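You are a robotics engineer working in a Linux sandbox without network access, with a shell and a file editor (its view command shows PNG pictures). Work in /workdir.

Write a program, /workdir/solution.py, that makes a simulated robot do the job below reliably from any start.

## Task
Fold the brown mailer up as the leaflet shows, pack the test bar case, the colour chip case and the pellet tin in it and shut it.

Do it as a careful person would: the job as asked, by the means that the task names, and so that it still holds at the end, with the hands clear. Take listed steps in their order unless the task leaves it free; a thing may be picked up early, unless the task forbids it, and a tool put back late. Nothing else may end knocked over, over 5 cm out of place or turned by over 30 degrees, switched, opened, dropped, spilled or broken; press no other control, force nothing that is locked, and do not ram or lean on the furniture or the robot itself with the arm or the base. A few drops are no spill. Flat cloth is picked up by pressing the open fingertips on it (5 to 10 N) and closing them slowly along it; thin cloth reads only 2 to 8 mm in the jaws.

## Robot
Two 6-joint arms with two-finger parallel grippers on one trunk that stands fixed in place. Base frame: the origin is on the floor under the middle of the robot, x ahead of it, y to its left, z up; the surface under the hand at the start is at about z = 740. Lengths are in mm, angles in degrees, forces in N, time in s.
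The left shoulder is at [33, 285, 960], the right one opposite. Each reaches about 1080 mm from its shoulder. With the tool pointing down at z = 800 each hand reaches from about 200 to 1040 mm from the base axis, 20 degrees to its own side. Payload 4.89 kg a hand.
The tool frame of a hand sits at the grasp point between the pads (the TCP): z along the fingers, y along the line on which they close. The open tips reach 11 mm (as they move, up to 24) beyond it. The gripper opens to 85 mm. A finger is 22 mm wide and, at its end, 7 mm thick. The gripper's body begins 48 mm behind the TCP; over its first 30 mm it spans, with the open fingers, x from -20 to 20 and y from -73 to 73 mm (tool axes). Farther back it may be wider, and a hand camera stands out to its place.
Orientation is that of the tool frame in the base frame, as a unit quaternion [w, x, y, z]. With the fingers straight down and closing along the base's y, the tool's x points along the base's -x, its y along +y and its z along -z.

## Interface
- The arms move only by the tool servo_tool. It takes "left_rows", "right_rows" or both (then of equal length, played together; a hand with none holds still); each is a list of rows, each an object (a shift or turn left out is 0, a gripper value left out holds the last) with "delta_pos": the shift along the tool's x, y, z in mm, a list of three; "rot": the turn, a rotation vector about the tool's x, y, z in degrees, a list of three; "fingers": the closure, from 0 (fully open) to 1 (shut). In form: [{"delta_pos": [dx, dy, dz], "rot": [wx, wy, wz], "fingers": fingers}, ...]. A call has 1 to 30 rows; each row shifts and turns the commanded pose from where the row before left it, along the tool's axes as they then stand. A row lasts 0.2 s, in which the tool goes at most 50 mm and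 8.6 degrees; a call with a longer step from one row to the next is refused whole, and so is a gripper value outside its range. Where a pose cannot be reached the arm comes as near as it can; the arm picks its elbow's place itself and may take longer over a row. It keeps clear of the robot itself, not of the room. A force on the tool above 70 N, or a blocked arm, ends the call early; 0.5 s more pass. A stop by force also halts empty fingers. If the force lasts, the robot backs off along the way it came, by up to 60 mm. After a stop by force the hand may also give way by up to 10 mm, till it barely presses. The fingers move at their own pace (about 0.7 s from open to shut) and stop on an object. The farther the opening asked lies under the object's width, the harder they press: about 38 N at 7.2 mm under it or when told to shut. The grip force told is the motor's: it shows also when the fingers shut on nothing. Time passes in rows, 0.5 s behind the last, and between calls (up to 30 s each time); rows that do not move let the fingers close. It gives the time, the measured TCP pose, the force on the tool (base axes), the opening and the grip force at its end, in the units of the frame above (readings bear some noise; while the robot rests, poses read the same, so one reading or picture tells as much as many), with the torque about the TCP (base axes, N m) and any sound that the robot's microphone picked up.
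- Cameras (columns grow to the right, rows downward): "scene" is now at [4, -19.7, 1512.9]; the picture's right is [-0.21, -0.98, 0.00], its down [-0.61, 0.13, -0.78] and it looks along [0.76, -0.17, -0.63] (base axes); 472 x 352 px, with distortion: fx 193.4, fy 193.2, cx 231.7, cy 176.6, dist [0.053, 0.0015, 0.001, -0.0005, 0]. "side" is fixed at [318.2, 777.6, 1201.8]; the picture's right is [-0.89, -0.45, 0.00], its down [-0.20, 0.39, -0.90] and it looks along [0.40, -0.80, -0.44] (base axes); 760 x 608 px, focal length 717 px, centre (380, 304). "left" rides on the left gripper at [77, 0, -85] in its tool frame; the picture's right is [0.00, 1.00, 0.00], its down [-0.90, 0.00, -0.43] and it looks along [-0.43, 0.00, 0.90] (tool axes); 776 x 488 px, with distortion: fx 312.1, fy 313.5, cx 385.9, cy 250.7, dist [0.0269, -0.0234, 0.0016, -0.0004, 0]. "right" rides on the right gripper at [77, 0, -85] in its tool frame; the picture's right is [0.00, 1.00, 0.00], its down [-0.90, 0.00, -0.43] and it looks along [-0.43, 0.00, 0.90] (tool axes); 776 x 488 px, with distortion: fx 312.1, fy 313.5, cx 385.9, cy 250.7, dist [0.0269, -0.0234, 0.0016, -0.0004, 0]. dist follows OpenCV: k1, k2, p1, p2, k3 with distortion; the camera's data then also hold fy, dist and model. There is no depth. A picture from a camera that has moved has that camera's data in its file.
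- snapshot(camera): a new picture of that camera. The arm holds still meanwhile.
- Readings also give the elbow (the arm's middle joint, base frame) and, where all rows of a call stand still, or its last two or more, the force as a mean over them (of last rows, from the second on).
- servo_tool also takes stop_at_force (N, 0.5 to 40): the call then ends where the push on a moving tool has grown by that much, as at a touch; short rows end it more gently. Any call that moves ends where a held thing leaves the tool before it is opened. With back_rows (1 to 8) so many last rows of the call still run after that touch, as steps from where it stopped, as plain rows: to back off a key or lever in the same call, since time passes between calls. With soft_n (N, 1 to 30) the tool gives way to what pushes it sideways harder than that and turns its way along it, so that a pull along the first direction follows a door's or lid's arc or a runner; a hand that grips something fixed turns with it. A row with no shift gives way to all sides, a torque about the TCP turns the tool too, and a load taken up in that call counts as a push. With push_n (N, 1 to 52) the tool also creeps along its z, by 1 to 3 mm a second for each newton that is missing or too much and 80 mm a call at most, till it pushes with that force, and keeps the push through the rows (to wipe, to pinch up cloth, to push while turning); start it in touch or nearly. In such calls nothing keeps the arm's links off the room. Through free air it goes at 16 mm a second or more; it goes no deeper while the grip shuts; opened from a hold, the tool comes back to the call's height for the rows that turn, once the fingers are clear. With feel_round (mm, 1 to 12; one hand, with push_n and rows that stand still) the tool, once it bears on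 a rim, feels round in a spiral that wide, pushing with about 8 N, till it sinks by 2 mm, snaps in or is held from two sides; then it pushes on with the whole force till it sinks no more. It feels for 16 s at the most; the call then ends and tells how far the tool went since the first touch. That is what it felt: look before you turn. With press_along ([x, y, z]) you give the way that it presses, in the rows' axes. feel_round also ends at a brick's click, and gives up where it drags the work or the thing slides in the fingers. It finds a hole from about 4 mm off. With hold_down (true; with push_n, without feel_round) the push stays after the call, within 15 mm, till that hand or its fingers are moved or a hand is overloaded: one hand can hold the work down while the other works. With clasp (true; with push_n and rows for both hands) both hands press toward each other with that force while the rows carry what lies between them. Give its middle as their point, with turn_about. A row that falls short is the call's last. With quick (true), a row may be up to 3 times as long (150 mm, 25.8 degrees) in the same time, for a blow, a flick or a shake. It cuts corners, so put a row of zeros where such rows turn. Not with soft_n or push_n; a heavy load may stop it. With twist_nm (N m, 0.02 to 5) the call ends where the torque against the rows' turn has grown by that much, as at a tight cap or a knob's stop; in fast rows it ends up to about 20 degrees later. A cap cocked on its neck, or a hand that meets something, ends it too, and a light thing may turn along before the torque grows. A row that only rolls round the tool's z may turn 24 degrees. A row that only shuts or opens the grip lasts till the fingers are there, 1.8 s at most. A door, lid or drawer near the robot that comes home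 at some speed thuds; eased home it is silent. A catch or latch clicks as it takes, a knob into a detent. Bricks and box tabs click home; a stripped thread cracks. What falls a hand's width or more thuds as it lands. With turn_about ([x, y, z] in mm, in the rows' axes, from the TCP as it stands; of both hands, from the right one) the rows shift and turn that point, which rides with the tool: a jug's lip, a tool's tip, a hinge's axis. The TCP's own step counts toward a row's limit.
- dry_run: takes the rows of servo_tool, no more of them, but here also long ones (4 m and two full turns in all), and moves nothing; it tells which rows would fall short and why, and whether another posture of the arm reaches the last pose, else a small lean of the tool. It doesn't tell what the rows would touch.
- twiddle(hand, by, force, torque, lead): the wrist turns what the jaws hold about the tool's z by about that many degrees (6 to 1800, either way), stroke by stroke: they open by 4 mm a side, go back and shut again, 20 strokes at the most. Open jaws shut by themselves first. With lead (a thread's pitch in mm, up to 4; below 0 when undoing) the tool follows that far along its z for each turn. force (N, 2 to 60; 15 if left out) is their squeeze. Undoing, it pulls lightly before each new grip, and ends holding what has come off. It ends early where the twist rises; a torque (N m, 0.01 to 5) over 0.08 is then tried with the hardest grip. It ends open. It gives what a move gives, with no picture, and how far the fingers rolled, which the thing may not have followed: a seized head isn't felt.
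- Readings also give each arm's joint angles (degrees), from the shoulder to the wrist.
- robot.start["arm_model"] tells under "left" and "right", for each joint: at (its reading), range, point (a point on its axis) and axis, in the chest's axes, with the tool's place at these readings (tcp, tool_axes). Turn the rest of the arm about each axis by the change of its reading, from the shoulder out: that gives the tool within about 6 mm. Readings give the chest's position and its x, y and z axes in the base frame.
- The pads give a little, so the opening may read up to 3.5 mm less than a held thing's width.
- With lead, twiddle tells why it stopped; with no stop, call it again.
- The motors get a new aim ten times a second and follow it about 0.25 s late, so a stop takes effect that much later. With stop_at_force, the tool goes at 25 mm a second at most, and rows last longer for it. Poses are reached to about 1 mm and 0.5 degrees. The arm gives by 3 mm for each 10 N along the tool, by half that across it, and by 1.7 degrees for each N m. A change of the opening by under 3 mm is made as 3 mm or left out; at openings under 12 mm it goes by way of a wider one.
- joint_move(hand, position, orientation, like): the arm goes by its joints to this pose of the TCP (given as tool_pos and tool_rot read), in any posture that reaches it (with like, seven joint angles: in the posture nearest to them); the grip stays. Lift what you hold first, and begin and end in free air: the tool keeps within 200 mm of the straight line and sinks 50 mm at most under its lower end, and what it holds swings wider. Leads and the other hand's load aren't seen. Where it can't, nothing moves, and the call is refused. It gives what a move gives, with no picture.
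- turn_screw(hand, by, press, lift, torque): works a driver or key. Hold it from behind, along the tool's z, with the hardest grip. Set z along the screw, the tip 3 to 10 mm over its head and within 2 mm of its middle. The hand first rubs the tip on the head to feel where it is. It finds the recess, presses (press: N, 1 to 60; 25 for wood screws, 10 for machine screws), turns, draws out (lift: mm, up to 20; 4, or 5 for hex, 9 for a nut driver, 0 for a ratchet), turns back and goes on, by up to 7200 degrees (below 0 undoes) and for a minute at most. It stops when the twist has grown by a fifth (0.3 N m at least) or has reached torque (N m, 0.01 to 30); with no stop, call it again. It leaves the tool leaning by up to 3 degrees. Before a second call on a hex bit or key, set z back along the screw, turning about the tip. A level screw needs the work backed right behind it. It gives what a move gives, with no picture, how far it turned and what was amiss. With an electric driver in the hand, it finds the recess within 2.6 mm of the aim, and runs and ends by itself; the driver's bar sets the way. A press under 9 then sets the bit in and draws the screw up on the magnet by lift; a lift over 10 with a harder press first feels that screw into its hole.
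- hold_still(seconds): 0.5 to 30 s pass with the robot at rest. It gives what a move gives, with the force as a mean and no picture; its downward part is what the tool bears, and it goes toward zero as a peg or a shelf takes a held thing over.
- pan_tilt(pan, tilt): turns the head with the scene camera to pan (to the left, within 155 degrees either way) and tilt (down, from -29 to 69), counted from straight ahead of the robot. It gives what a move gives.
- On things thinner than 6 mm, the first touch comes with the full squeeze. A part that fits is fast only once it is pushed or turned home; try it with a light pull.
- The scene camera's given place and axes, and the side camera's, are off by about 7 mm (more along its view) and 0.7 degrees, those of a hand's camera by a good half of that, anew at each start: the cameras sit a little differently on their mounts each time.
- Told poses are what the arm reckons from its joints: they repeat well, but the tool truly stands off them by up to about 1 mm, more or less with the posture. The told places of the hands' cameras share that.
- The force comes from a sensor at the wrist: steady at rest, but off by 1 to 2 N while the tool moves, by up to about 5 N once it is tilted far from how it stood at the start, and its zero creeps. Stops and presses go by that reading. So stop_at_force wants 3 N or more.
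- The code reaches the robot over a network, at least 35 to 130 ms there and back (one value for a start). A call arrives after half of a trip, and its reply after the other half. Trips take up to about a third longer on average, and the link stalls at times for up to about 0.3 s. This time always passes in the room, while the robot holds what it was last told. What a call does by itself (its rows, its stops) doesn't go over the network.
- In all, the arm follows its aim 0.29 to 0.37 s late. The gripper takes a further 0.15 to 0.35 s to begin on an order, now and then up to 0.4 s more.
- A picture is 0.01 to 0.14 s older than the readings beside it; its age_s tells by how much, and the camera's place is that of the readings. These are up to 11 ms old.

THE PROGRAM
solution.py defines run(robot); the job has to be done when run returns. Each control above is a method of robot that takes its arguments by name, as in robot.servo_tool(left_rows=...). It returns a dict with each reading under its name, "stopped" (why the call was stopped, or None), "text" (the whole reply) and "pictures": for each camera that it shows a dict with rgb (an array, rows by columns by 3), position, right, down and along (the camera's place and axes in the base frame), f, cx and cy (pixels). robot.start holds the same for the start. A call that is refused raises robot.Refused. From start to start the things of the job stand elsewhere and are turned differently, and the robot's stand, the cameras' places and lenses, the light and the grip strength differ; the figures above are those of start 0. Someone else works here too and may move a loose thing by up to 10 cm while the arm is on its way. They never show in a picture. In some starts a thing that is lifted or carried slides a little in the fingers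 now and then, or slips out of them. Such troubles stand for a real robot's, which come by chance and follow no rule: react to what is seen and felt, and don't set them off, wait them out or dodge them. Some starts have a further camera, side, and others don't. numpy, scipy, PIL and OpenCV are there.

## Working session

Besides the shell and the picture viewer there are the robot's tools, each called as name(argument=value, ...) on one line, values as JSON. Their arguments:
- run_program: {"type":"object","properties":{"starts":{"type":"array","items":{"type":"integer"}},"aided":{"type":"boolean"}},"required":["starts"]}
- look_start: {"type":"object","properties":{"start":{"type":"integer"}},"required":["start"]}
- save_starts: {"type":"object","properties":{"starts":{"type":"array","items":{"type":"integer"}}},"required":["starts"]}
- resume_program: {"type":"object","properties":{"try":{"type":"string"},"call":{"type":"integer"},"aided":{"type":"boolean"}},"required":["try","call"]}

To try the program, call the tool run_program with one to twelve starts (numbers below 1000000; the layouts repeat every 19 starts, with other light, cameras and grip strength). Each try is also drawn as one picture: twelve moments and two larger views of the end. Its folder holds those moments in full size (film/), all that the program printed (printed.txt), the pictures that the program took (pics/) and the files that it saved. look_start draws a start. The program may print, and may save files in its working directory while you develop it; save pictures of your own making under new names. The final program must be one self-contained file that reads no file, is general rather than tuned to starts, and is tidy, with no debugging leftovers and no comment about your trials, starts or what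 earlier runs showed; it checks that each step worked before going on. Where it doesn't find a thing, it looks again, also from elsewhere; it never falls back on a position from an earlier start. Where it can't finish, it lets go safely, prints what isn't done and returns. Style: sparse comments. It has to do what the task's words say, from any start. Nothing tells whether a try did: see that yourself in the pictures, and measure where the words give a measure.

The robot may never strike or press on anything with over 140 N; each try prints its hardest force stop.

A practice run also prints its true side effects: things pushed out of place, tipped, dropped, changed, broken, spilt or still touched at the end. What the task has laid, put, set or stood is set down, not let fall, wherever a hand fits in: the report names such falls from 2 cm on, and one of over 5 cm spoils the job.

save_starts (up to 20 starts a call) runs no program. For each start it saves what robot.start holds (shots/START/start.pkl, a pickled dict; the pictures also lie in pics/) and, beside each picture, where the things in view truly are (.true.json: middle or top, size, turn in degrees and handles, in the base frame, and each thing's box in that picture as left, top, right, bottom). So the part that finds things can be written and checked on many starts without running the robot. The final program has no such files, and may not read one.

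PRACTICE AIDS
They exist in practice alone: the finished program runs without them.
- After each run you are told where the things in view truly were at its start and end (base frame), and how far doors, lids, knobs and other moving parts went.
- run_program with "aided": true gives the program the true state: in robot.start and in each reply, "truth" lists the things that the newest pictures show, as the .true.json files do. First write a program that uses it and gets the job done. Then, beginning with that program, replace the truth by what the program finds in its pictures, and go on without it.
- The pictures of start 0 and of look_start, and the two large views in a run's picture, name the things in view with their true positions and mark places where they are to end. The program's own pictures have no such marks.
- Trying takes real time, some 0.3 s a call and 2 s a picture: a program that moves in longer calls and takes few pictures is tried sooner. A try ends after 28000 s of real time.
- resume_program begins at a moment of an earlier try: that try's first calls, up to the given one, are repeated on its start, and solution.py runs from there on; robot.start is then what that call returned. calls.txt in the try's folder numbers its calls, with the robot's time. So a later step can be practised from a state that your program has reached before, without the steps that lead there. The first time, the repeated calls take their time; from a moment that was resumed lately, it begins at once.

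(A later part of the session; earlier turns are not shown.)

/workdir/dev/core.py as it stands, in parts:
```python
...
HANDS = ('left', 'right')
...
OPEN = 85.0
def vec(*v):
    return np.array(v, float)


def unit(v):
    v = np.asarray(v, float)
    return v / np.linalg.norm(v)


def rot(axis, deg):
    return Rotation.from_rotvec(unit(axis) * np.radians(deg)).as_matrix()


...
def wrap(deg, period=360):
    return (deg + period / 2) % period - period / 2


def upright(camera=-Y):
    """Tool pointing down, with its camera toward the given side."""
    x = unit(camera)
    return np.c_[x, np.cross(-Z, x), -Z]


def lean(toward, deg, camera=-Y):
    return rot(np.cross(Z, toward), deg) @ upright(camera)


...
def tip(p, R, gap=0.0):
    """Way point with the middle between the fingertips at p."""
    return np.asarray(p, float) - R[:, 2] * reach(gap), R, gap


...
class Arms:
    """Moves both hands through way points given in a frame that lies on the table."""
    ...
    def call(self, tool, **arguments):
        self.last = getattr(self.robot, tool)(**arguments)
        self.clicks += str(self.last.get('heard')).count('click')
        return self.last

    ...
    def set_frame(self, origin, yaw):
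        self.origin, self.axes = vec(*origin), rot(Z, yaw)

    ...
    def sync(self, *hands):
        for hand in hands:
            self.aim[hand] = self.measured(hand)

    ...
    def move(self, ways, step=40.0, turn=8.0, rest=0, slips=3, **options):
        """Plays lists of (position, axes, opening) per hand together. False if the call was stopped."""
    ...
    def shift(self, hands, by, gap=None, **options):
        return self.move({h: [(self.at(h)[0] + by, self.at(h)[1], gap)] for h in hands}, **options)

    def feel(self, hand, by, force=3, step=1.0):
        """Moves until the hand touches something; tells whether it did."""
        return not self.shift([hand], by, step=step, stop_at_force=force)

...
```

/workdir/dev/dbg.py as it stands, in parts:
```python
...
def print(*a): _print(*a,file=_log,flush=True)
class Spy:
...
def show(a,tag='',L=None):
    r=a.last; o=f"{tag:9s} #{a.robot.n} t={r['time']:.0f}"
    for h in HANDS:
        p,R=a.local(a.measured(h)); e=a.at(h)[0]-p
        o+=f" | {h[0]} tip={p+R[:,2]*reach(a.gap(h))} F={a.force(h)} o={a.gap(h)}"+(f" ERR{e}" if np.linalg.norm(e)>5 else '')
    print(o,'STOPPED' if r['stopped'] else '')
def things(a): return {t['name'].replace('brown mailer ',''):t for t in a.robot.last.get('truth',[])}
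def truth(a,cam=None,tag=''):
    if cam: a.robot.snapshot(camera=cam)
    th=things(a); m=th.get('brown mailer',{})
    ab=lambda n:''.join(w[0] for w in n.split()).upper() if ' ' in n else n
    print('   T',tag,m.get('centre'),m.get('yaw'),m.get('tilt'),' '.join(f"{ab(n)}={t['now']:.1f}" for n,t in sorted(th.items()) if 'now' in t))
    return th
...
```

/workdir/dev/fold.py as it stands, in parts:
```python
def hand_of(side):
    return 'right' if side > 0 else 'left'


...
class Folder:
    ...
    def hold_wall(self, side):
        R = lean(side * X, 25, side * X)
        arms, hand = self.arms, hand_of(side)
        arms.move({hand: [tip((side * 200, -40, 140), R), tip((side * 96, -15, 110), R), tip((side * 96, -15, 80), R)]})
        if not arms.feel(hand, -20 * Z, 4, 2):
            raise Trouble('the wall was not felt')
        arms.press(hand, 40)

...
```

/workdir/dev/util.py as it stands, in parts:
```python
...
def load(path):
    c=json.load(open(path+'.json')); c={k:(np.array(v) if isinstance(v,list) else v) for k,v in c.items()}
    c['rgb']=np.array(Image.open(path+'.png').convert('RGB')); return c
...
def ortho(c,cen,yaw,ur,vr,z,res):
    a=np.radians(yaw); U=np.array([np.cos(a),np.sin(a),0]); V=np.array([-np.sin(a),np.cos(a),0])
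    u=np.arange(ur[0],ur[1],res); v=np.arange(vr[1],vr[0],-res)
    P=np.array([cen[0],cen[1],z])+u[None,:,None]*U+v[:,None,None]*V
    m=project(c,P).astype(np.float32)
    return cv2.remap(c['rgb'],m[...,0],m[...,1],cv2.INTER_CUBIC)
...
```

View /workdir/runs/030_start3/film.png

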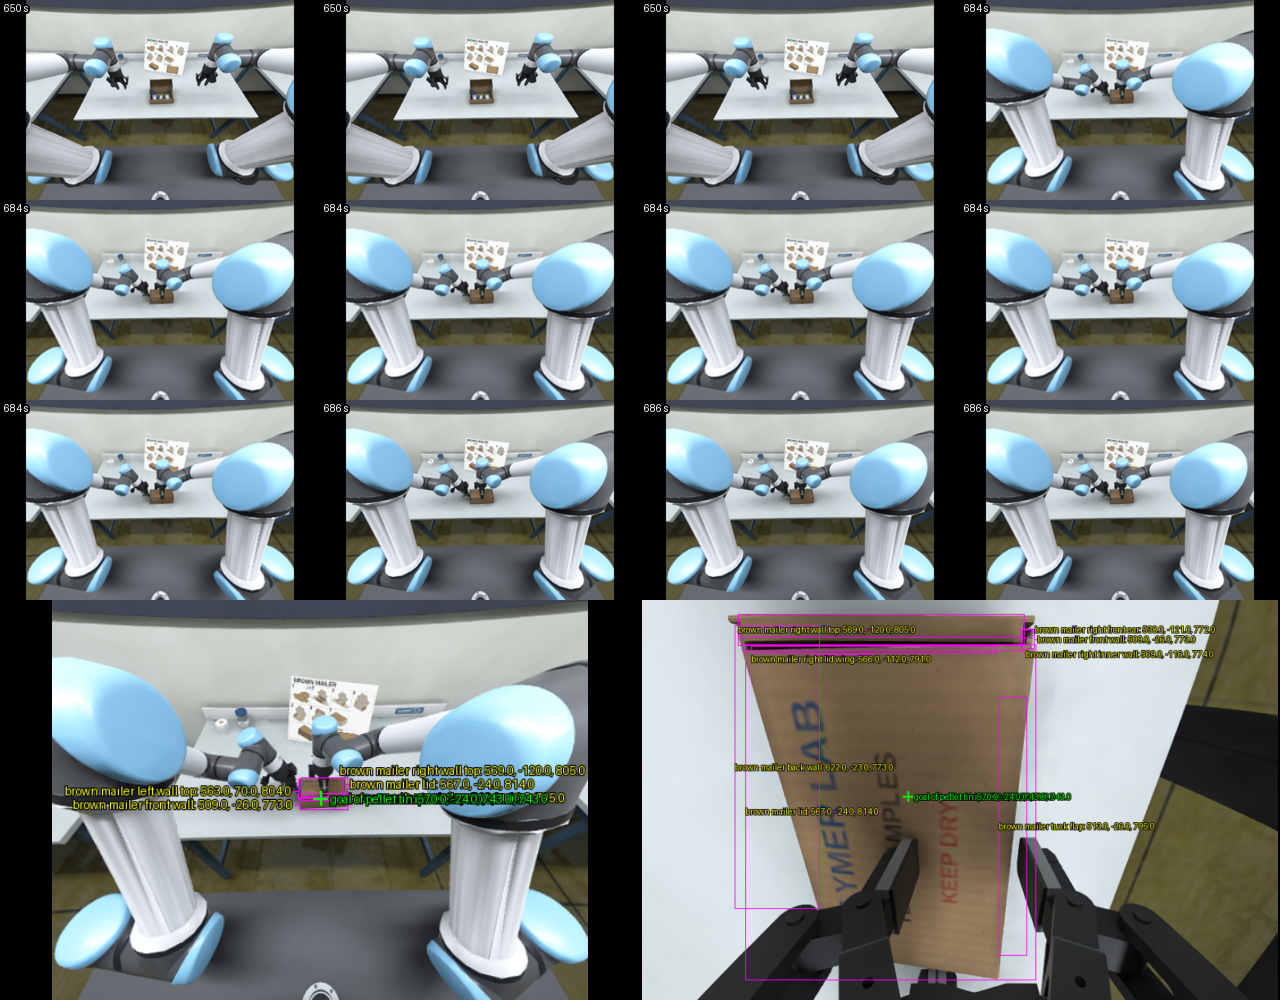

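```bash
cd /workdir && cat dev/model.py; cat dev/util.py; ls runs/030_start3/pics; cat runs/030_start3/printed.txt | tail -20
```

```text
import numpy as np, pickle, cv2
from scipy.spatial.transform import Rotation as Rot
from scipy.spatial import cKDTree
from PIL import Image
AM=pickle.load(open('/workdir/shots/0/start.pkl','rb'))['arm_model']
J=[0,1,3,4,5,6]
def rv(a): return Rot.from_rotvec(a).as_matrix()
class Arm:
    def __init__(s,h):
        m=AM[h]; s.at=np.array(m['at'])[J]; s.rng=np.array(m['range'])[J]
        s.pt=np.array(m['point'])[J]+[0,0,960]; s.ax=np.array(m['axis'])[J]; s.ax/=np.linalg.norm(s.ax,axis=1)[:,None]
        s.tcp=np.array(m['tcp'])+[0,0,960]; s.R0=Rot.from_matrix(np.array(m['tool_axes']).T).as_matrix()
    def fk(s,q):
        R=np.eye(3);t=np.zeros(3);P=[];Ax=[]
        for i in range(6):
            p=R@s.pt[i]+t; a=R@s.ax[i]; P.append(p);Ax.append(a)
            D=rv(a*np.radians(q[i]-s.at[i])); R=D@R; t=D@(t-p)+p
        return R@s.tcp+t,R@s.R0,np.array(P),np.array(Ax)
    def ik(s,p,R,q=None,n=60):
        q=np.array(s.at if q is None else q,float)
        for _ in range(n):
            p0,R0,P,Ax=s.fk(q)
            e=np.r_[p-p0,Rot.from_matrix(R@R0.T).as_rotvec()*200]
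            if np.linalg.norm(e)<0.05: break
            Jm=np.r_[np.cross(Ax,p0-P).T,Ax.T*200]
            d=np.degrees(np.linalg.solve(Jm.T@Jm+25*np.eye(6),Jm.T@e))
            q+=d*min(1,15/np.abs(d).max())
        return q,np.linalg.norm(e)
    def margin(s,q): return np.minimum(q-s.rng[:,0],s.rng[:,1]-q)
    def capsules(s,q):
        p,R,P,Ax=s.fk(q); z=R[:,2]
        el=P[2]; up=P[1]+Ax[1]*((el-P[1])@Ax[1])
        inn=P[3]+Ax[2]*0
        off=(P[4]-P[3]); n=off/np.linalg.norm(off)
        e2=el+n*(((P[3]-el)@n)+0)
        return [(P[3]-n*55,P[4]-n*10,45),(P[4]-(P[5]-P[4])*0.5,P[5],45),(P[5]-z*55,P[5]+z*100,42),(e2,P[3],42)]
ARMS={h:Arm(h) for h in ('left','right')}
def boxpts(c,hs,R=np.eye(3),d=3.0):
    g=[np.linspace(-h,h,max(2,int(np.ceil(2*h/d))+1)) for h in hs]
    G=np.stack(np.meshgrid(*g,indexing='ij'),-1).reshape(-1,3)
    G=G[(np.abs(np.abs(G)-hs)<1e-6).any(1)]
    return G@R.T+c
def link(a,b,hx,r,d=3.0):
    a=np.array([0,*a]);b=np.array([0,*b]);v=b-a;L=np.linalg.norm(v);v=v/L
    return boxpts((a+b)/2,np.array([hx,r,L/2+r*0.7]),np.c_[[1,0,0],np.cross(v,[1,0,0]),v],d)
def tiplen(op):
    y=op/2+7.5-13.2; return -77.2+np.sqrt(57.5**2-y*y)+44.4
_G={}
def gripper(op):
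    """surface points in the tool frame and a label each: 0 pad, 1 finger, 2 body, 3 camera"""
    op=round(op)
    if op in _G: return _G[op]
    y=op/2; L=tiplen(op); piv=(y+7.5,L-44.4); kn=(y+25.5,L-51)
    a=np.arctan2(piv[0]-13.2,piv[1]+77.2); da=np.arctan2(37,44)-a
    dr=(30.6+31.7*np.cos(-0.119+da),-83.2+31.7*np.sin(-0.119+da))
    F=[(boxpts([0,y+3.3,L-18.75],np.array([11,3.3,18.75]),d=2),0),(boxpts([0,y+9.5,L-23],np.array([7.5,3,16])),1),
       (link(piv,kn,13.5,6),1),(link((y+7,L-38),piv,13.5,6),1),(link((13.2,-77.2),piv,19.5,5.5),1),(link(kn,dr,6,5),1),(link((30.6,-83.2),dr,12,6),1)]
    F+= [(p*[1,-1,1],l) for p,l in F]
    F+=[(boxpts([0,0,-77],np.array([19.5,37,13]),d=4),2),(boxpts([0,0,-100],np.array([30,41,10]),d=5),2)]
    t=np.linspace(0,2*np.pi,48,endpoint=False)
    F+=[(np.concatenate([np.c_[39*np.cos(t),39*np.sin(t),t*0+z] for z in range(-240,-108,6)]),2)]
    Rc=np.array([[0,1,0],[-.9,0,-.43],[-.43,0,.9]]).T
    F+=[(boxpts(np.array([77,0,-85])-Rc[:,2]*12,np.array([22,22,13]),Rc,4),3),(boxpts([55,0,-118],np.array([20,15,6]),d=5),3)]
    _G[op]=(np.concatenate([p for p,l in F]),np.concatenate([np.full(len(p),l) for p,l in F])); return _G[op]
def mir(P,s): return [(s*x,y) for x,y in P]
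PAN={'base':(None,None,None,[(-98.3,-56.5),(98.3,-56.5),(98.3,56.5),(-98.3,56.5)]),
 'F':('base',(0,-56.5),(-1,0),[(-95.5,-56.5),(95.5,-56.5),(95.5,-119.5),(-95.5,-119.5)]),
 'B':('base',(0,56.5),(1,0),[(-95.5,56.5),(95.5,56.5),(95.5,119.5),(-95.5,119.5)]),
 'lid':('B',(0,119.6),(1,0),[(-87,119.6),(87,119.6),(87,229),(-87,229)]),
 'tuck':('lid',(0,229),(1,0),[(-82,229),(82,229),(82,270),(77,281),(66,285),(-66,285),(-77,281),(-82,270)])}
for s,n in ((1,'R'),(-1,'L')):
    ax=(0,-s)
    PAN[n+'FE']=('F',(95*s,0),ax,mir([(95,-60),(143,-60),(148,-65),(148,-102),(124,-116),(95,-117.5)],s))
    PAN[n+'BE']=('B',(95*s,0),ax,mir([(95,60),(143,60),(148,65),(148,102),(124,116),(95,117.5)],s))
    PAN[n+'O']=('base',(98.3*s,0),ax,mir([(98.3,-58.5),(162,-58.5),(162,58.5),(98.3,58.5)],s))
    PAN[n+'T']=(n+'O',(161.3*s,0),ax,mir([(161.3,-54.5),(168.2,-54.5),(168.2,54.5),(161.3,54.5)],s))
    PAN[n+'I']=(n+'T',(168.2*s,0),ax,mir([(168.2,-54.5),(230,-51),(230,51),(168.2,54.5)],s))
    PAN[n+'W']=('lid',(87*s,0),ax,mir([(87,121),(102,126),(118,137),(132,153),(141,170),(141,205),(87,222)],s))
def panels(ang):
    T={}
    for n,(par,pv,ax,poly) in PAN.items():
        if par is None: T[n]=(np.eye(3),np.zeros(3)); continue
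        R,t=T[par]; D=rv(np.array([*ax,0.])*np.radians(ang.get(n,0))); p=np.array([*pv,1.3])
        T[n]=(R@D,R@(p-D@p)+t)
    return T
def polydist(Q,poly):
    P=np.array(poly,float); Pn=np.roll(P,-1,0); d=Pn-P
    w=Q[:,None,:]-P[None]; t=np.clip((w*d).sum(-1)/(d*d).sum(-1),0,1)
    dist=np.linalg.norm(w-t[...,None]*d,axis=-1).min(1)
    cr=d[None,:,0]*w[...,1]-d[None,:,1]*w[...,0]
    return np.where((cr>=0).all(1)|(cr<=0).all(1),0,dist)
def clear(p,R,op,ang,lim=12):
    G,lab=gripper(op); W=G@R.T+p; out={}
    for n,(Rp,t) in panels(ang).items():
        Q=(W-t)@Rp; m=np.abs(Q[:,2]-1.3)<lim+2
        if not m.any(): continue
        d=np.hypot(polydist(Q[m,:2],PAN[n][3]),Q[m,2]-1.3)-1.3
        for l in range(4):
            k=lab[m]==l
            if k.any() and d[k].min()<lim: out[n+':'+'pfbc'[l]]=round(float(d[k].min()),1)
    for l in range(4):
        z=W[lab==l,2].min()
        if z<lim and l>0: out['table:'+'pfbc'[l]]=round(float(z),1)
    return out
def handgap(a,b):
    Pa=gripper(a[2])[0]@a[1].T+a[0]; Pb=gripper(b[2])[0]@b[1].T+b[0]
    return cKDTree(Pa).query(Pb[::3])[0].min()
def draw(ang,hands,size=420,span=520,cen=(0,30,110)):
    ims=[]
    for right,up in (((1,0,0),(0,0,1)),((0,1,0),(0,0,1)),((1,0,0),(0,1,0))):
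        im=np.full((size,size,3),255,np.uint8); M=np.array([right,up],float)*[[1],[-1]]*size/span
        px=lambda P:((P-cen)@M.T+size/2).astype(int)
        for p,R,op in hands:
            G,lab=gripper(op); q=px(G@R.T+p); k=((q>=0)&(q<size)).all(1)
            im[q[k,1],q[k,0]]=np.array([(220,0,0),(0,0,0),(130,130,130),(0,90,220)])[lab[k]]
        for n,(Rp,t) in panels(ang).items():
            P=np.c_[PAN[n][3],np.full(len(PAN[n][3]),1.3)]@Rp.T+t
            cv2.polylines(im,[px(P)],True,(190,120,20),1)
        ims.append(im)
    return np.concatenate(ims,1)
import numpy as np, cv2, json, pickle
from PIL import Image
def load(path):
    c=json.load(open(path+'.json')); c={k:(np.array(v) if isinstance(v,list) else v) for k,v in c.items()}
    c['rgb']=np.array(Image.open(path+'.png').convert('RGB')); return c
def project(c,P):
    P=np.asarray(P,float)-c['position']
    z=P@c['along']; x=P@c['right']/z; y=P@c['down']/z
    k1,k2,p1,p2,k3=c.get('dist',[0]*5)
    r2=x*x+y*y; g=1+k1*r2+k2*r2*r2+k3*r2**3
    xd=x*g+2*p1*x*y+p2*(r2+2*x*x); yd=y*g+p1*(r2+2*y*y)+2*p2*x*y
    return np.stack([c['f']*xd+c['cx'],c.get('fy',c['f'])*yd+c['cy']],-1)
def ortho(c,cen,yaw,ur,vr,z,res):
    a=np.radians(yaw); U=np.array([np.cos(a),np.sin(a),0]); V=np.array([-np.sin(a),np.cos(a),0])
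    u=np.arange(ur[0],ur[1],res); v=np.arange(vr[1],vr[0],-res)
    P=np.array([cen[0],cen[1],z])+u[None,:,None]*U+v[:,None,None]*V
    m=project(c,P).astype(np.float32)
    return cv2.remap(c['rgb'],m[...,0],m[...,1],cv2.INTER_CUBIC)
def grid(im,ur,vr,res,step=20):
    im=im.copy()
    for u in range(int(np.ceil(ur[0]/step))*step,int(ur[1]),step):
        x=int(round((u-ur[0])/res)); im[::4,x]=(255,255,0); cv2.putText(im,str(u),(x+1,10),0,0.35,(255,0,0))
    for v in range(int(np.ceil((vr[0]+1)/step))*step,int(vr[1]),step):
        y=int(round((vr[1]-v)/res)); im[y,::4]=(255,255,0); cv2.putText(im,str(v),(0,y-1),0,0.35,(255,0,0))
    return im
291_side.json
291_side.png
Traceback (most recent call last):
  File "solution.py", line 555, in run
    f.hold_wall(-1); f.shut(); a.move({'right':[f.home(1)]}); f.leave_inside(-1); relook(a); a.wait(30); relook(a)
                     ~~~~~~^^
  File "solution.py", line 545, in shut
    if arms.force('right')[2] > 20: raise Trouble('jam')
                                    ^^^^^^^^^^^^^^^^^^^^
<run_path>.Trouble: jam
```

```bash
cd /workdir && python3 - <<'E'
s=open('dev/fold.py').read()
s=s.replace("tip((side * 96, -15, 110), R), tip((side * 96, -15, 80), R)","tip((side * 102, -15, 110), R), tip((side * 102, -15, 80), R)")
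open('dev/fold.py','w').write(s)
E
./B dbg fold e12
```

```text
(no output)
```

resume_program(try="028_start3", call=239, aided=true)

```text
start 3: the program ran to its end; ended at 742 s after 22 calls; force stops 0; side effects: none; picture: runs/031_start3/film.png
truly, at the start (base frame, mm): brown mailer middle [554.0, -22.0, 741.0], turned -89.0 degrees; test bar case middle [461.0, 320.0, 749.0], turned 12.0 degrees; brown mailer inside top [558.0, -22.0, 743.0], turned -89.0 degrees; colour chip case middle [763.0, 309.0, 748.0], turned -124.0 degrees; pellet tin middle [725.0, -374.0, 749.0], turned 35.0 degrees; brown mailer right inner wall middle [557.0, -221.0, 741.0], turned to 0.0 degrees (shut 90.0, open 0.0); brown mailer right wall top middle [557.0, -187.0, 741.0], turned to 0.0 degrees (shut 90.0, open 0.0); brown mailer right back ear middle [643.0, -140.0, 741.0], turned to 0.0 degrees (shut 90.0, open 0.0); brown mailer right outer wall middle [556.0, -152.0, 741.0], turned to -0.0 degrees (shut 90.0, open 0.0); brown mailer right lid wing middle [731.0, -129.0, 741.0], turned to 0.0 degrees (shut 90.0, open 0.0); brown mailer right front ear middle [470.0, -143.0, 741.0], turned to -0.0 degrees (shut 90.0, open 0.0); brown mailer left inner wall middle [551.0, 177.0, 741.0], turned to 0.0 degrees (shut 90.0, open 0.0); brown mailer back wall middle [642.0, -20.0, 741.0], turned to -0.0 degrees (shut 90.0, open 0.0); brown mailer left wall top middle [552.0, 143.0, 741.0], turned to 0.0 degrees (shut 90.0, open 0.0); brown mailer lid middle [729.0, -19.0, 741.0], turned to -0.0 degrees (shut 90.0, open 0.0); brown mailer front wall middle [467.0, -23.0, 741.0], turned to 0.0 degrees (shut 90.0, open 0.0)
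truly, at the end (base frame, mm): brown mailer middle [566.0, -25.0, 741.0], turned -88.0 degrees; test bar case middle [567.0, 35.0, 752.0], turned 4.0 degrees; brown mailer inside top [570.0, -25.0, 743.0], turned -88.0 degrees; colour chip case middle [569.0, -81.0, 751.0], turned -177.0 degrees; pellet tin middle [565.0, -21.0, 752.0], turned -10.0 degrees; brown mailer right wall top middle [570.0, -120.0, 805.0], turned to 86.0 degrees (shut 90.0, open 0.0); brown mailer left wall top middle [563.0, 70.0, 804.0], turned to 92.5 degrees (shut 90.0, open 0.0); brown mailer right outer wall middle [570.0, -123.0, 773.0], turned to 89.6 degrees (shut 90.0, open 0.0); brown mailer left outer wall middle [563.0, 74.0, 773.0], turned to 89.6 degrees (shut 90.0, open 0.0); brown mailer right lid wing middle [570.0, -112.0, 779.0], turned to 89.1 degrees (shut 90.0, open 0.0); brown mailer right inner wall middle [569.0, -116.0, 774.0], turned to 93.3 degrees (shut 90.0, open 0.0); brown mailer left lid wing middle [564.0, 63.0, 779.0], turned to 89.0 degrees (shut 90.0, open 0.0); brown mailer left inner wall middle [563.0, 67.0, 773.0], turned to 86.9 degrees (shut 90.0, open 0.0); brown mailer right back ear middle [600.0, -119.0, 771.0], turned to 89.5 degrees (shut 90.0, open 0.0); brown mailer lid middle [567.0, -25.0, 802.0], turned to 91.2 degrees (shut 90.0, open 0.0); brown mailer front wall middle [509.0, -27.0, 773.0], turned to 89.2 degrees (shut 90.0, open 0.0)
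truly, parts that move: brown mailer right inner wall turns from 90 (shut) to 0 (open) degrees: 0 at the start, 0 to 93.3 on the way, 93.3 at the end; brown mailer right wall top turns from 90 (shut) to 0 (open) degrees: 0 at the start, 0 to 86 on the way, 86 at the end; brown mailer right back ear turns from 90 (shut) to 0 (open) degrees: 0 at the start, 0 to 89.5 on the way, 89.5 at the end; brown mailer right outer wall turns from 90 (shut) to 0 (open) degrees: -0 at the start, -0 to 89.6 on the way, 89.6 at the end; brown mailer right lid wing turns from 90 (shut) to 0 (open) degrees: 0 at the start, 0 to 89.1 on the way, 89.1 at the end; brown mailer right front ear turns from 90 (shut) to 0 (open) degrees: -0 at the start, -0 to -0 on the way, -0 at the end; brown mailer left inner wall turns from 90 (shut) to 0 (open) degrees: 0 at the start, 0 to 86.9 on the way, 86.9 at the end; brown mailer back wall turns from 90 (shut) to 0 (open) degrees: -0 at the start, -0 to 91.2 on the way, 91.2 at the end
```

```bash
cd /workdir && ./LS
```

```text
/workdir/runs/031_start3
   frame [565. -24. 740.] -88.0
shut20    #5 t=670 | l tip=[-102.1  -14.8   61.9] F=[-3.2 -4.6 39.3] | r tip=[ -0.2   3.8 170.8] F=[ 0.9 -0.8  2.9] o=50.4 
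   T  [566.0, -24.0, 741.0] -88.0 0 BW=91.2 LLW=88.9 lid=18.8 RLW=88.6 TF=81.9
shut38    #6 t=673 | l tip=[-102.2  -14.5   61.8] F=[-3.2 -4.  39. ] | r tip=[ -0.3 -12.9 132.6] F=[ 0.  -3.   4.6] o=52.1 
   T  [566.0, -24.0, 741.0] -88.0 0 BW=91.2 LLW=88.9 lid=31.5 RLW=88.6 TF=104.0
shut55    #7 t=676 | l tip=[-102.4  -14.3   61.8] F=[-3.5 -3.4 38.6] | r tip=[ -0.5 -16.9  99.5] F=[ 0.  -3.7  3.3] o=50.4 
   T  [566.0, -24.0, 741.0] -88.0 0 BW=91.2 LLW=88.9 lid=48.1 RLW=88.6 TF=115.8
shut64    #8 t=678 | l tip=[-102.4  -14.2   61.7] F=[-3.5 -2.9 38.3] | r tip=[ -0.4 -20.4  85.9] F=[-0.9 -3.5  5.6] o=51.7 
   T  [566.0, -24.0, 741.0] -88.0 0 BW=91.2 LLW=89.0 lid=58.9 RLW=88.6 TF=114.1
  !! STOP 9 stopped in row 5 (right hand): the held thing left the tool; the commanded pose is now the measured one
down      #10 t=681 | l tip=[-102.3  -14.1   61.7] F=[-3.8 -2.8 38.4] | r tip=[ -0.5 -26.3  79. ] F=[0.  1.2 1.9] o=50.4 
   T  [566.0, -24.0, 741.0] -88.0 0 BW=91.2 LLW=89.0 lid=70.4 RLW=88.6 TF=103.3
down      #11 t=682 | l tip=[-102.3  -14.    61.6] F=[-3.8 -2.6 38.3] | r tip=[  0.1 -32.3  74.8] F=[0.2 1.4 3.2] o=50.4 
   T  [566.0, -25.0, 741.0] -88.0 0 BW=91.2 LLW=89.1 lid=79.0 RLW=88.8 TF=98.9
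down      #12 t=684 | l tip=[-102.3  -14.    61.6] F=[-3.8 -2.4 38.3] | r tip=[  0.  -36.7  69.2] F=[0.8 1.5 3.4] o=50.4 
   T  [566.0, -25.0, 741.0] -88.0 0 BW=91.2 LLW=89.1 lid=86.3 RLW=88.9 TF=93.2
down      #13 t=686 | l tip=[-102.4  -13.9   61.6] F=[-2.9 -1.6 38.7] | r tip=[ -0.2 -38.8  65. ] F=[ 2.   0.8 10.2] o=50.8 
   T  [566.0, -25.0, 741.0] -88.0 0 BW=91.2 LLW=89.1 lid=91.2 RLW=89.1 TF=88.4
   T  [566.0, -25.0, 741.0] -88.0 0 BW=91.2 LLW=89.1 lid=91.2 RLW=89.1 TF=88.4
   T  [566.0, -25.0, 741.0] -88.0 0 BW=91.2 LLW=89.1 lid=91.2 RLW=89.1 TF=88.4
let go    #18 t=708 | l tip=[-99.6 -15.2 169.3] F=[-1.4  1.8 -2. ] ERR[-2.9 -0.5 17.4]  
   T  [566.0, -25.0, 741.0] -88.0 0 LLW=89.0 lid=91.2 RLW=89.1
   frame [566. -25. 740.] -88.0
CALL 20
   T  [566.0, -25.0, 741.0] -88.0 0 LLW=89.0 lid=91.2 RLW=89.1
   frame [566. -25. 740.] -88.0
CALL 22
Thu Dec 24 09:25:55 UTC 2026
```

View /workdir/runs/031_start3/film.png

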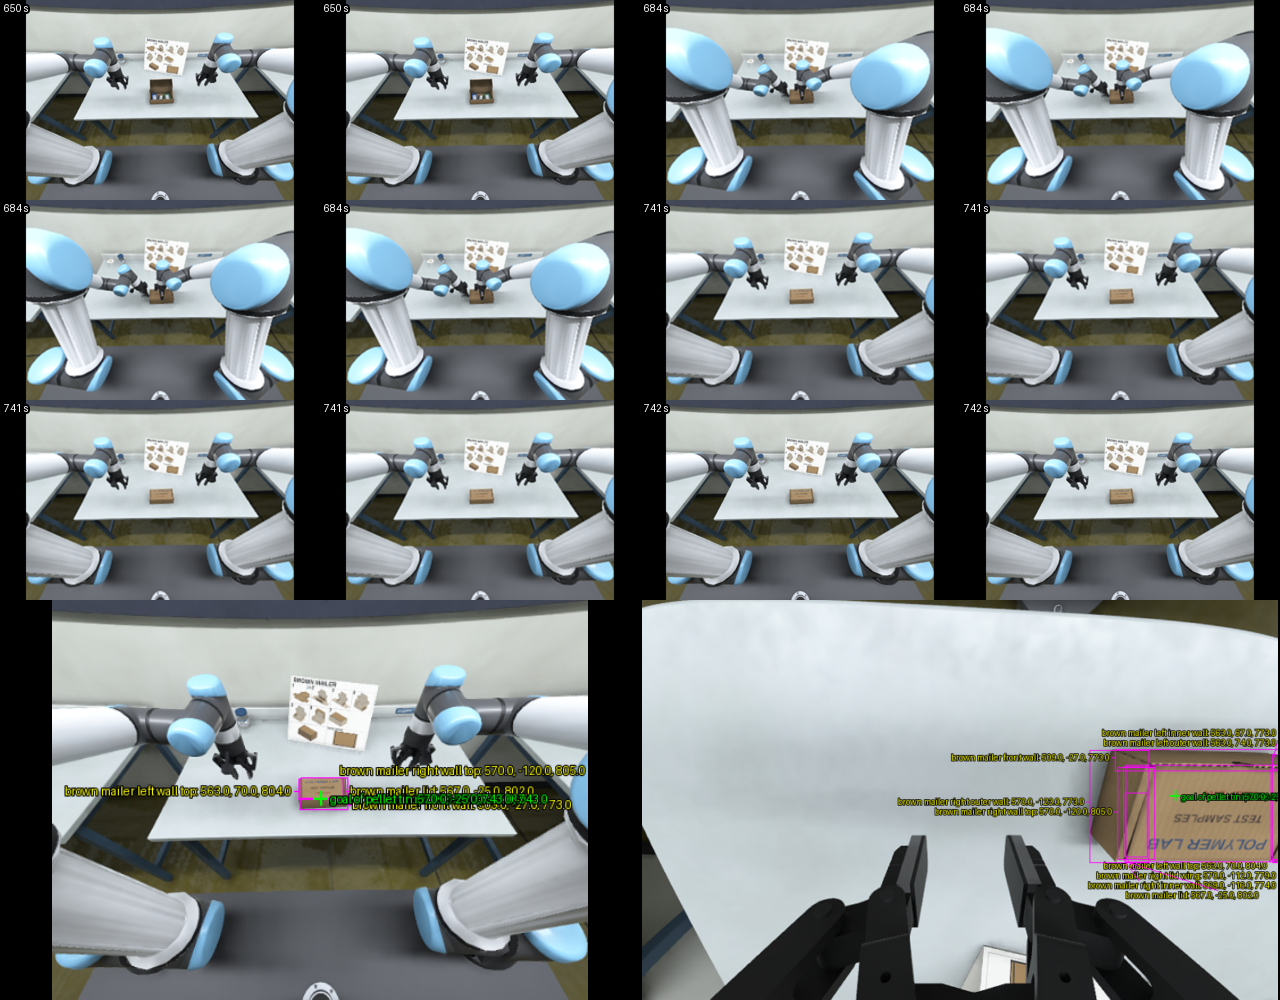

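```bash
cd /workdir; ls runs/0*/pics | grep -c png; for r in 024 025 026 028 031; do ls runs/${r}_start3/pics | grep png | tr '\n' ' '; echo; done; cat shots/3/pics/000_scene.true.json | head -c 1500
```

```text
197
000_left.png 000_right.png 000_scene.png 000_side.png 021_scene.png 049_scene.png 068_side.png 074_side.png 094_side.png 113_side.png 143_side.png 146_side.png 150_right.png 
050_scene.png 070_side.png 076_side.png 096_side.png 114_side.png 148_side.png 153_right.png 
155_right.png 167_right.png 
169_right.png 207_scene.png 216_left.png 222_left.png 224_scene.png 233_left.png 239_left.png 241_scene.png 250_right.png 252_right.png 254_scene.png 275_side.png 288_side.png 
291_side.png 308_side.png 312_side.png 315_side.png 
{"time_s": 0.0, "things": [{"name": "brown mailer", "centre": [554.0, -22.0, 741.0], "size": [196.0, 113.0, 3.0], "yaw": -89.0, "tilt": 0, "foot_top_z": [740.0, 743.0], "box": [218, 166, 258, 185]}, {"name": "test bar case", "centre": [461.0, 320.0, 749.0], "size": [92.0, 44.0, 18.0], "yaw": 12.0, "tilt": 0, "foot_top_z": [740.0, 758.0], "box": [159, 182, 170, 202]}, {"name": "brown mailer inside", "top": [558.0, -22.0, 743.0], "size": [152.0, 86.0], "yaw": -89.0}, {"name": "colour chip case", "centre": [763.0, 309.0, 748.0], "size": [78.0, 50.0, 17.0], "yaw": -124.0, "tilt": 0, "foot_top_z": [740.0, 757.0], "box": [169, 139, 186, 152]}, {"name": "pellet tin", "centre": [725.0, -374.0, 749.0], "size": [52.0, 52.0, 18.0], "yaw": 35.0, "tilt": 0, "foot_top_z": [740.0, 758.0], "box": [296, 144, 307, 153]}, {"name": "brown mailer right inner wall", "centre": [557.0, -221.0, 741.0], "handles": [[558.0, -244.0, 741.0]], "moves": "turns", "axis": [-1.0, -0.02, 0.0], "pivot": [557.0, -190.0, 741.0], "now": 0.0, "shut_open": [90.0, 0.0], "box": [270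, 166, 285, 184]}, {"name": "brown mailer right wall top", "centre": [557.0, -187.0, 741.0], "moves": "turns", "axis": [-1.0, -0.02, 0.0], "pivot": [557.0, -183.0, 741.0], "now": 0.0, "shut_open": [90.0, 0.0], "box": [268, 166, 273, 184]}, {"name": "brown mailer right back ear", "centre": [643.0, -140.0, 741.0], "handles": [[639.0, -160.0, 741.0]], "moves": "turns", "axis": [-1.0, -0.02, 0.0], "pivot": [644.0, -115.0, 741.0], "now": 0.0, "s
```

```bash
cd /workdir && cat > tmp/lay.py <<'E'
import sys; sys.path.insert(0,'dev')
from util import *
ims=[]
for s in range(19):
    c=load(f'shots/{s}/pics/000_scene')
    im=ortho(c,(0,0),-90,(-640,640),(250,1200),740,4.0)
    th={t['name']:t for t in json.load(open(f'shots/{s}/pics/000_scene.true.json'))['things']}
    m=th['brown mailer']
    cv2.putText(im,f"{s}: {m['centre'][0]:.0f},{m['centre'][1]:.0f},{m['yaw']:.0f}",(2,232),0,0.5,(255,255,0),1)
    for x in (400,600,800,1000): im[int((1200-x)/4),::6]=(255,0,0)
    im[::6,160]=(255,0,0)
    ims.append(im)
ims.append(ims[0]*0)
G=np.concatenate([np.concatenate(ims[i:i+5],1) for i in range(0,20,5)],0)
Image.fromarray(G).save('tmp/lay.png'); print(G.shape)
E
python3 tmp/lay.py
```

```text
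(952, 1600, 3)
```

View /workdir/tmp/lay.png

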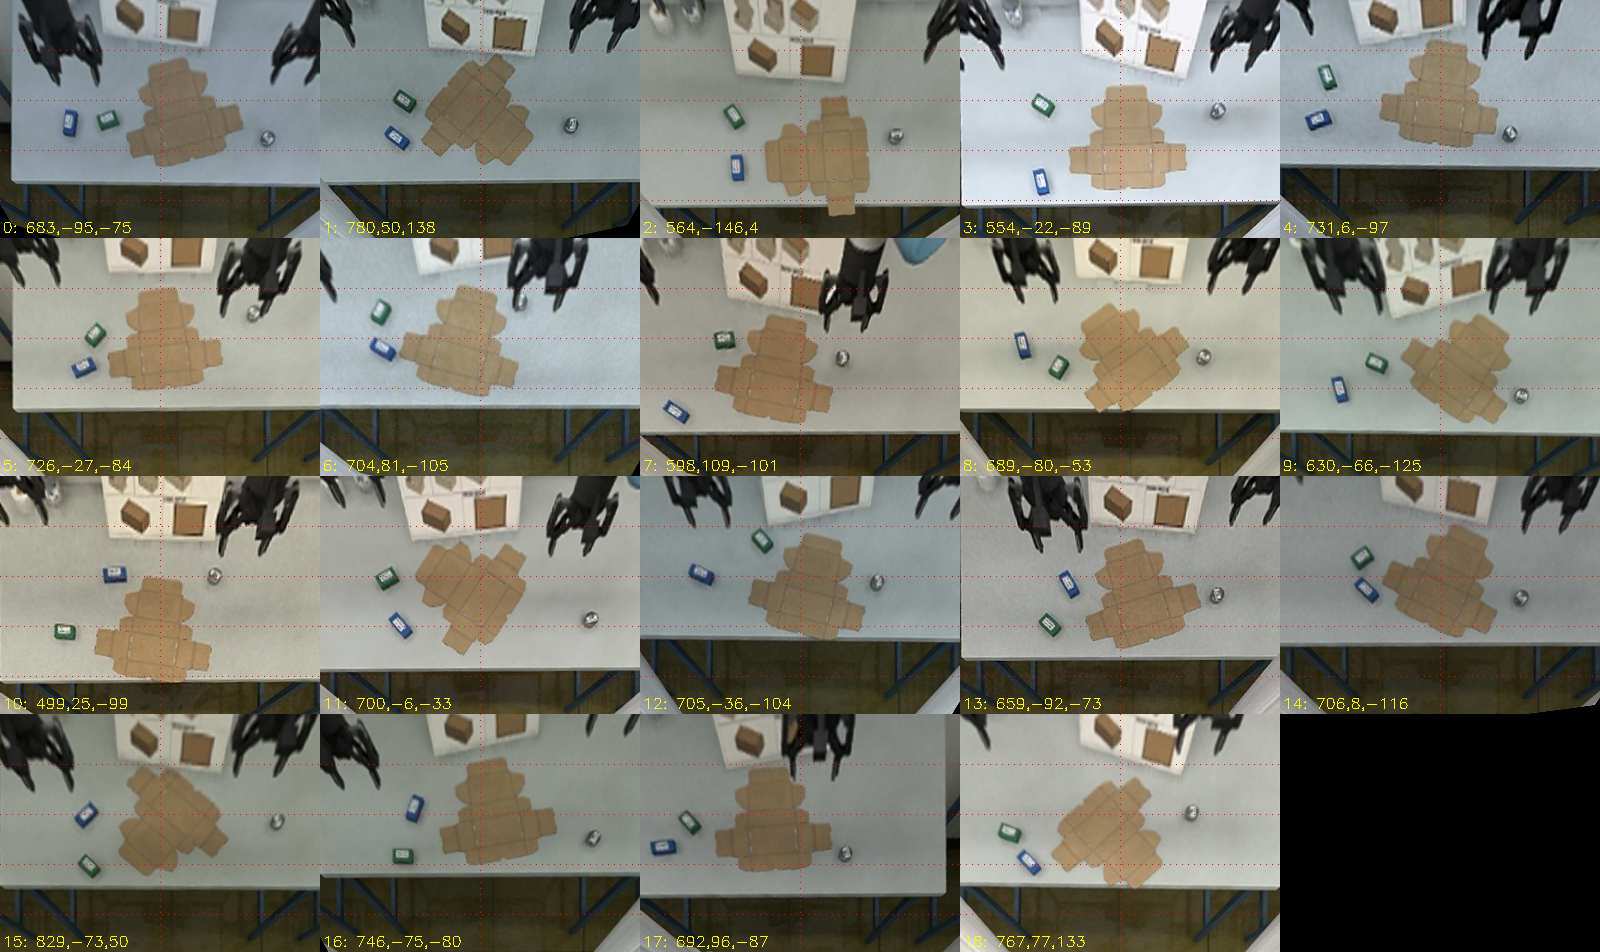

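```bash
cd /workdir
cat > dev/e13.py <<'E'

def eye(p, target, camera=-Y):
    d = vec(*p) - target
    R = lean(unit(d * (1, 1, 0) + 1e-6), np.degrees(np.arccos(unit(d)[2])), camera) @ rot(Y, 12)
    return vec(*p) - R @ (77, 0, -85), R, OPEN
def pose(a):
    m=things(a)['brown mailer']; return vec(*m['centre'][:2],740), m['yaw']
def run(robot):
    t0=time.time()
    a=Arms(Spy(robot)); a.set_frame((560,0,740),-90); f=Folder(a)
    a.move({'left':[tip((-300,-80,250),upright(),OPEN)],'right':[tip((300,-80,250),upright(),OPEN)]})
    a.robot.snapshot(camera='scene'); truth(a)
    for spot,ax,turn in (((0,47),X,20),((0,0),X,20),((0,88),X,20),((130,0),Y,20),((165,0),X,20)):
        c,yaw=pose(a); B=rot(Z,yaw)
        p=a.axes.T@(c+B@vec(*spot,0)-a.origin); d=a.axes.T@B@ax
        cam=np.cross(Z,d); cam*=np.sign(cam@-Y)
        R=upright(cam); h='right'
        a.move({h:[tip(p+90*Z,R,OPEN),tip(p+12*Z,R,OPEN)]})
        a.feel(h,-16*Z,4,2); show(a,'touch')
        turn*=np.sign(wrap(-90-yaw))
        rows=[{}]*5+[{'rot':[0,0,-turn/5]}]*5+[{}]*2
        a.call('servo_tool',right_rows=rows,push_n=20); show(a,'turned'); a.sync(h)
        a.shift([h],60*Z,rest=2); a.sync(h)
        a.robot.snapshot(camera=h); truth(a); print(spot,'asked',turn,'got',wrap(pose(a)[1]-yaw))
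    c,yaw=pose(a)
    a.move({'right':[tip((300,-80,250),upright(),OPEN)]})
    a.set_frame(c+rot(Z,yaw)@vec(0,47,0)-(47,0,0),-90)
    T=vec(0,30,30)
    a.move({'left':[eye((-230,-90,360),T)],'right':[eye((230,-90,360),T)]},rest=2); show(a,'look')
    for h in HANDS: a.robot.snapshot(camera=h)
    for s in (-1,1):
        h=hand_of(s)
        for cam in (s*X,-s*X):
            a.move({h:[eye((s*60,30,400),vec(0,40,0),unit(cam-0.2*Y))]},rest=2); show(a,'top'); a.robot.snapshot(camera=h)
        a.move({h:[eye((s*230,-90,360),T)]})
    th=things(a)
    a.robot.snapshot(camera='scene'); th=things(a)
    for n in ('test bar case','colour chip case','pellet tin'):
        p=a.axes.T@(vec(*th[n]['centre'])-a.origin); s=1 if p[0]>0 else -1; h=hand_of(s)
        a.move({h:[tip((p[0],p[1]+30,130),upright(),OPEN)]},rest=2); a.robot.snapshot(camera=h)
    pickle.dump(th,open('th.pkl','wb'))
    print('real',t0,time.time())
E
./B dbg fold e13
```

```text
(no output)
```

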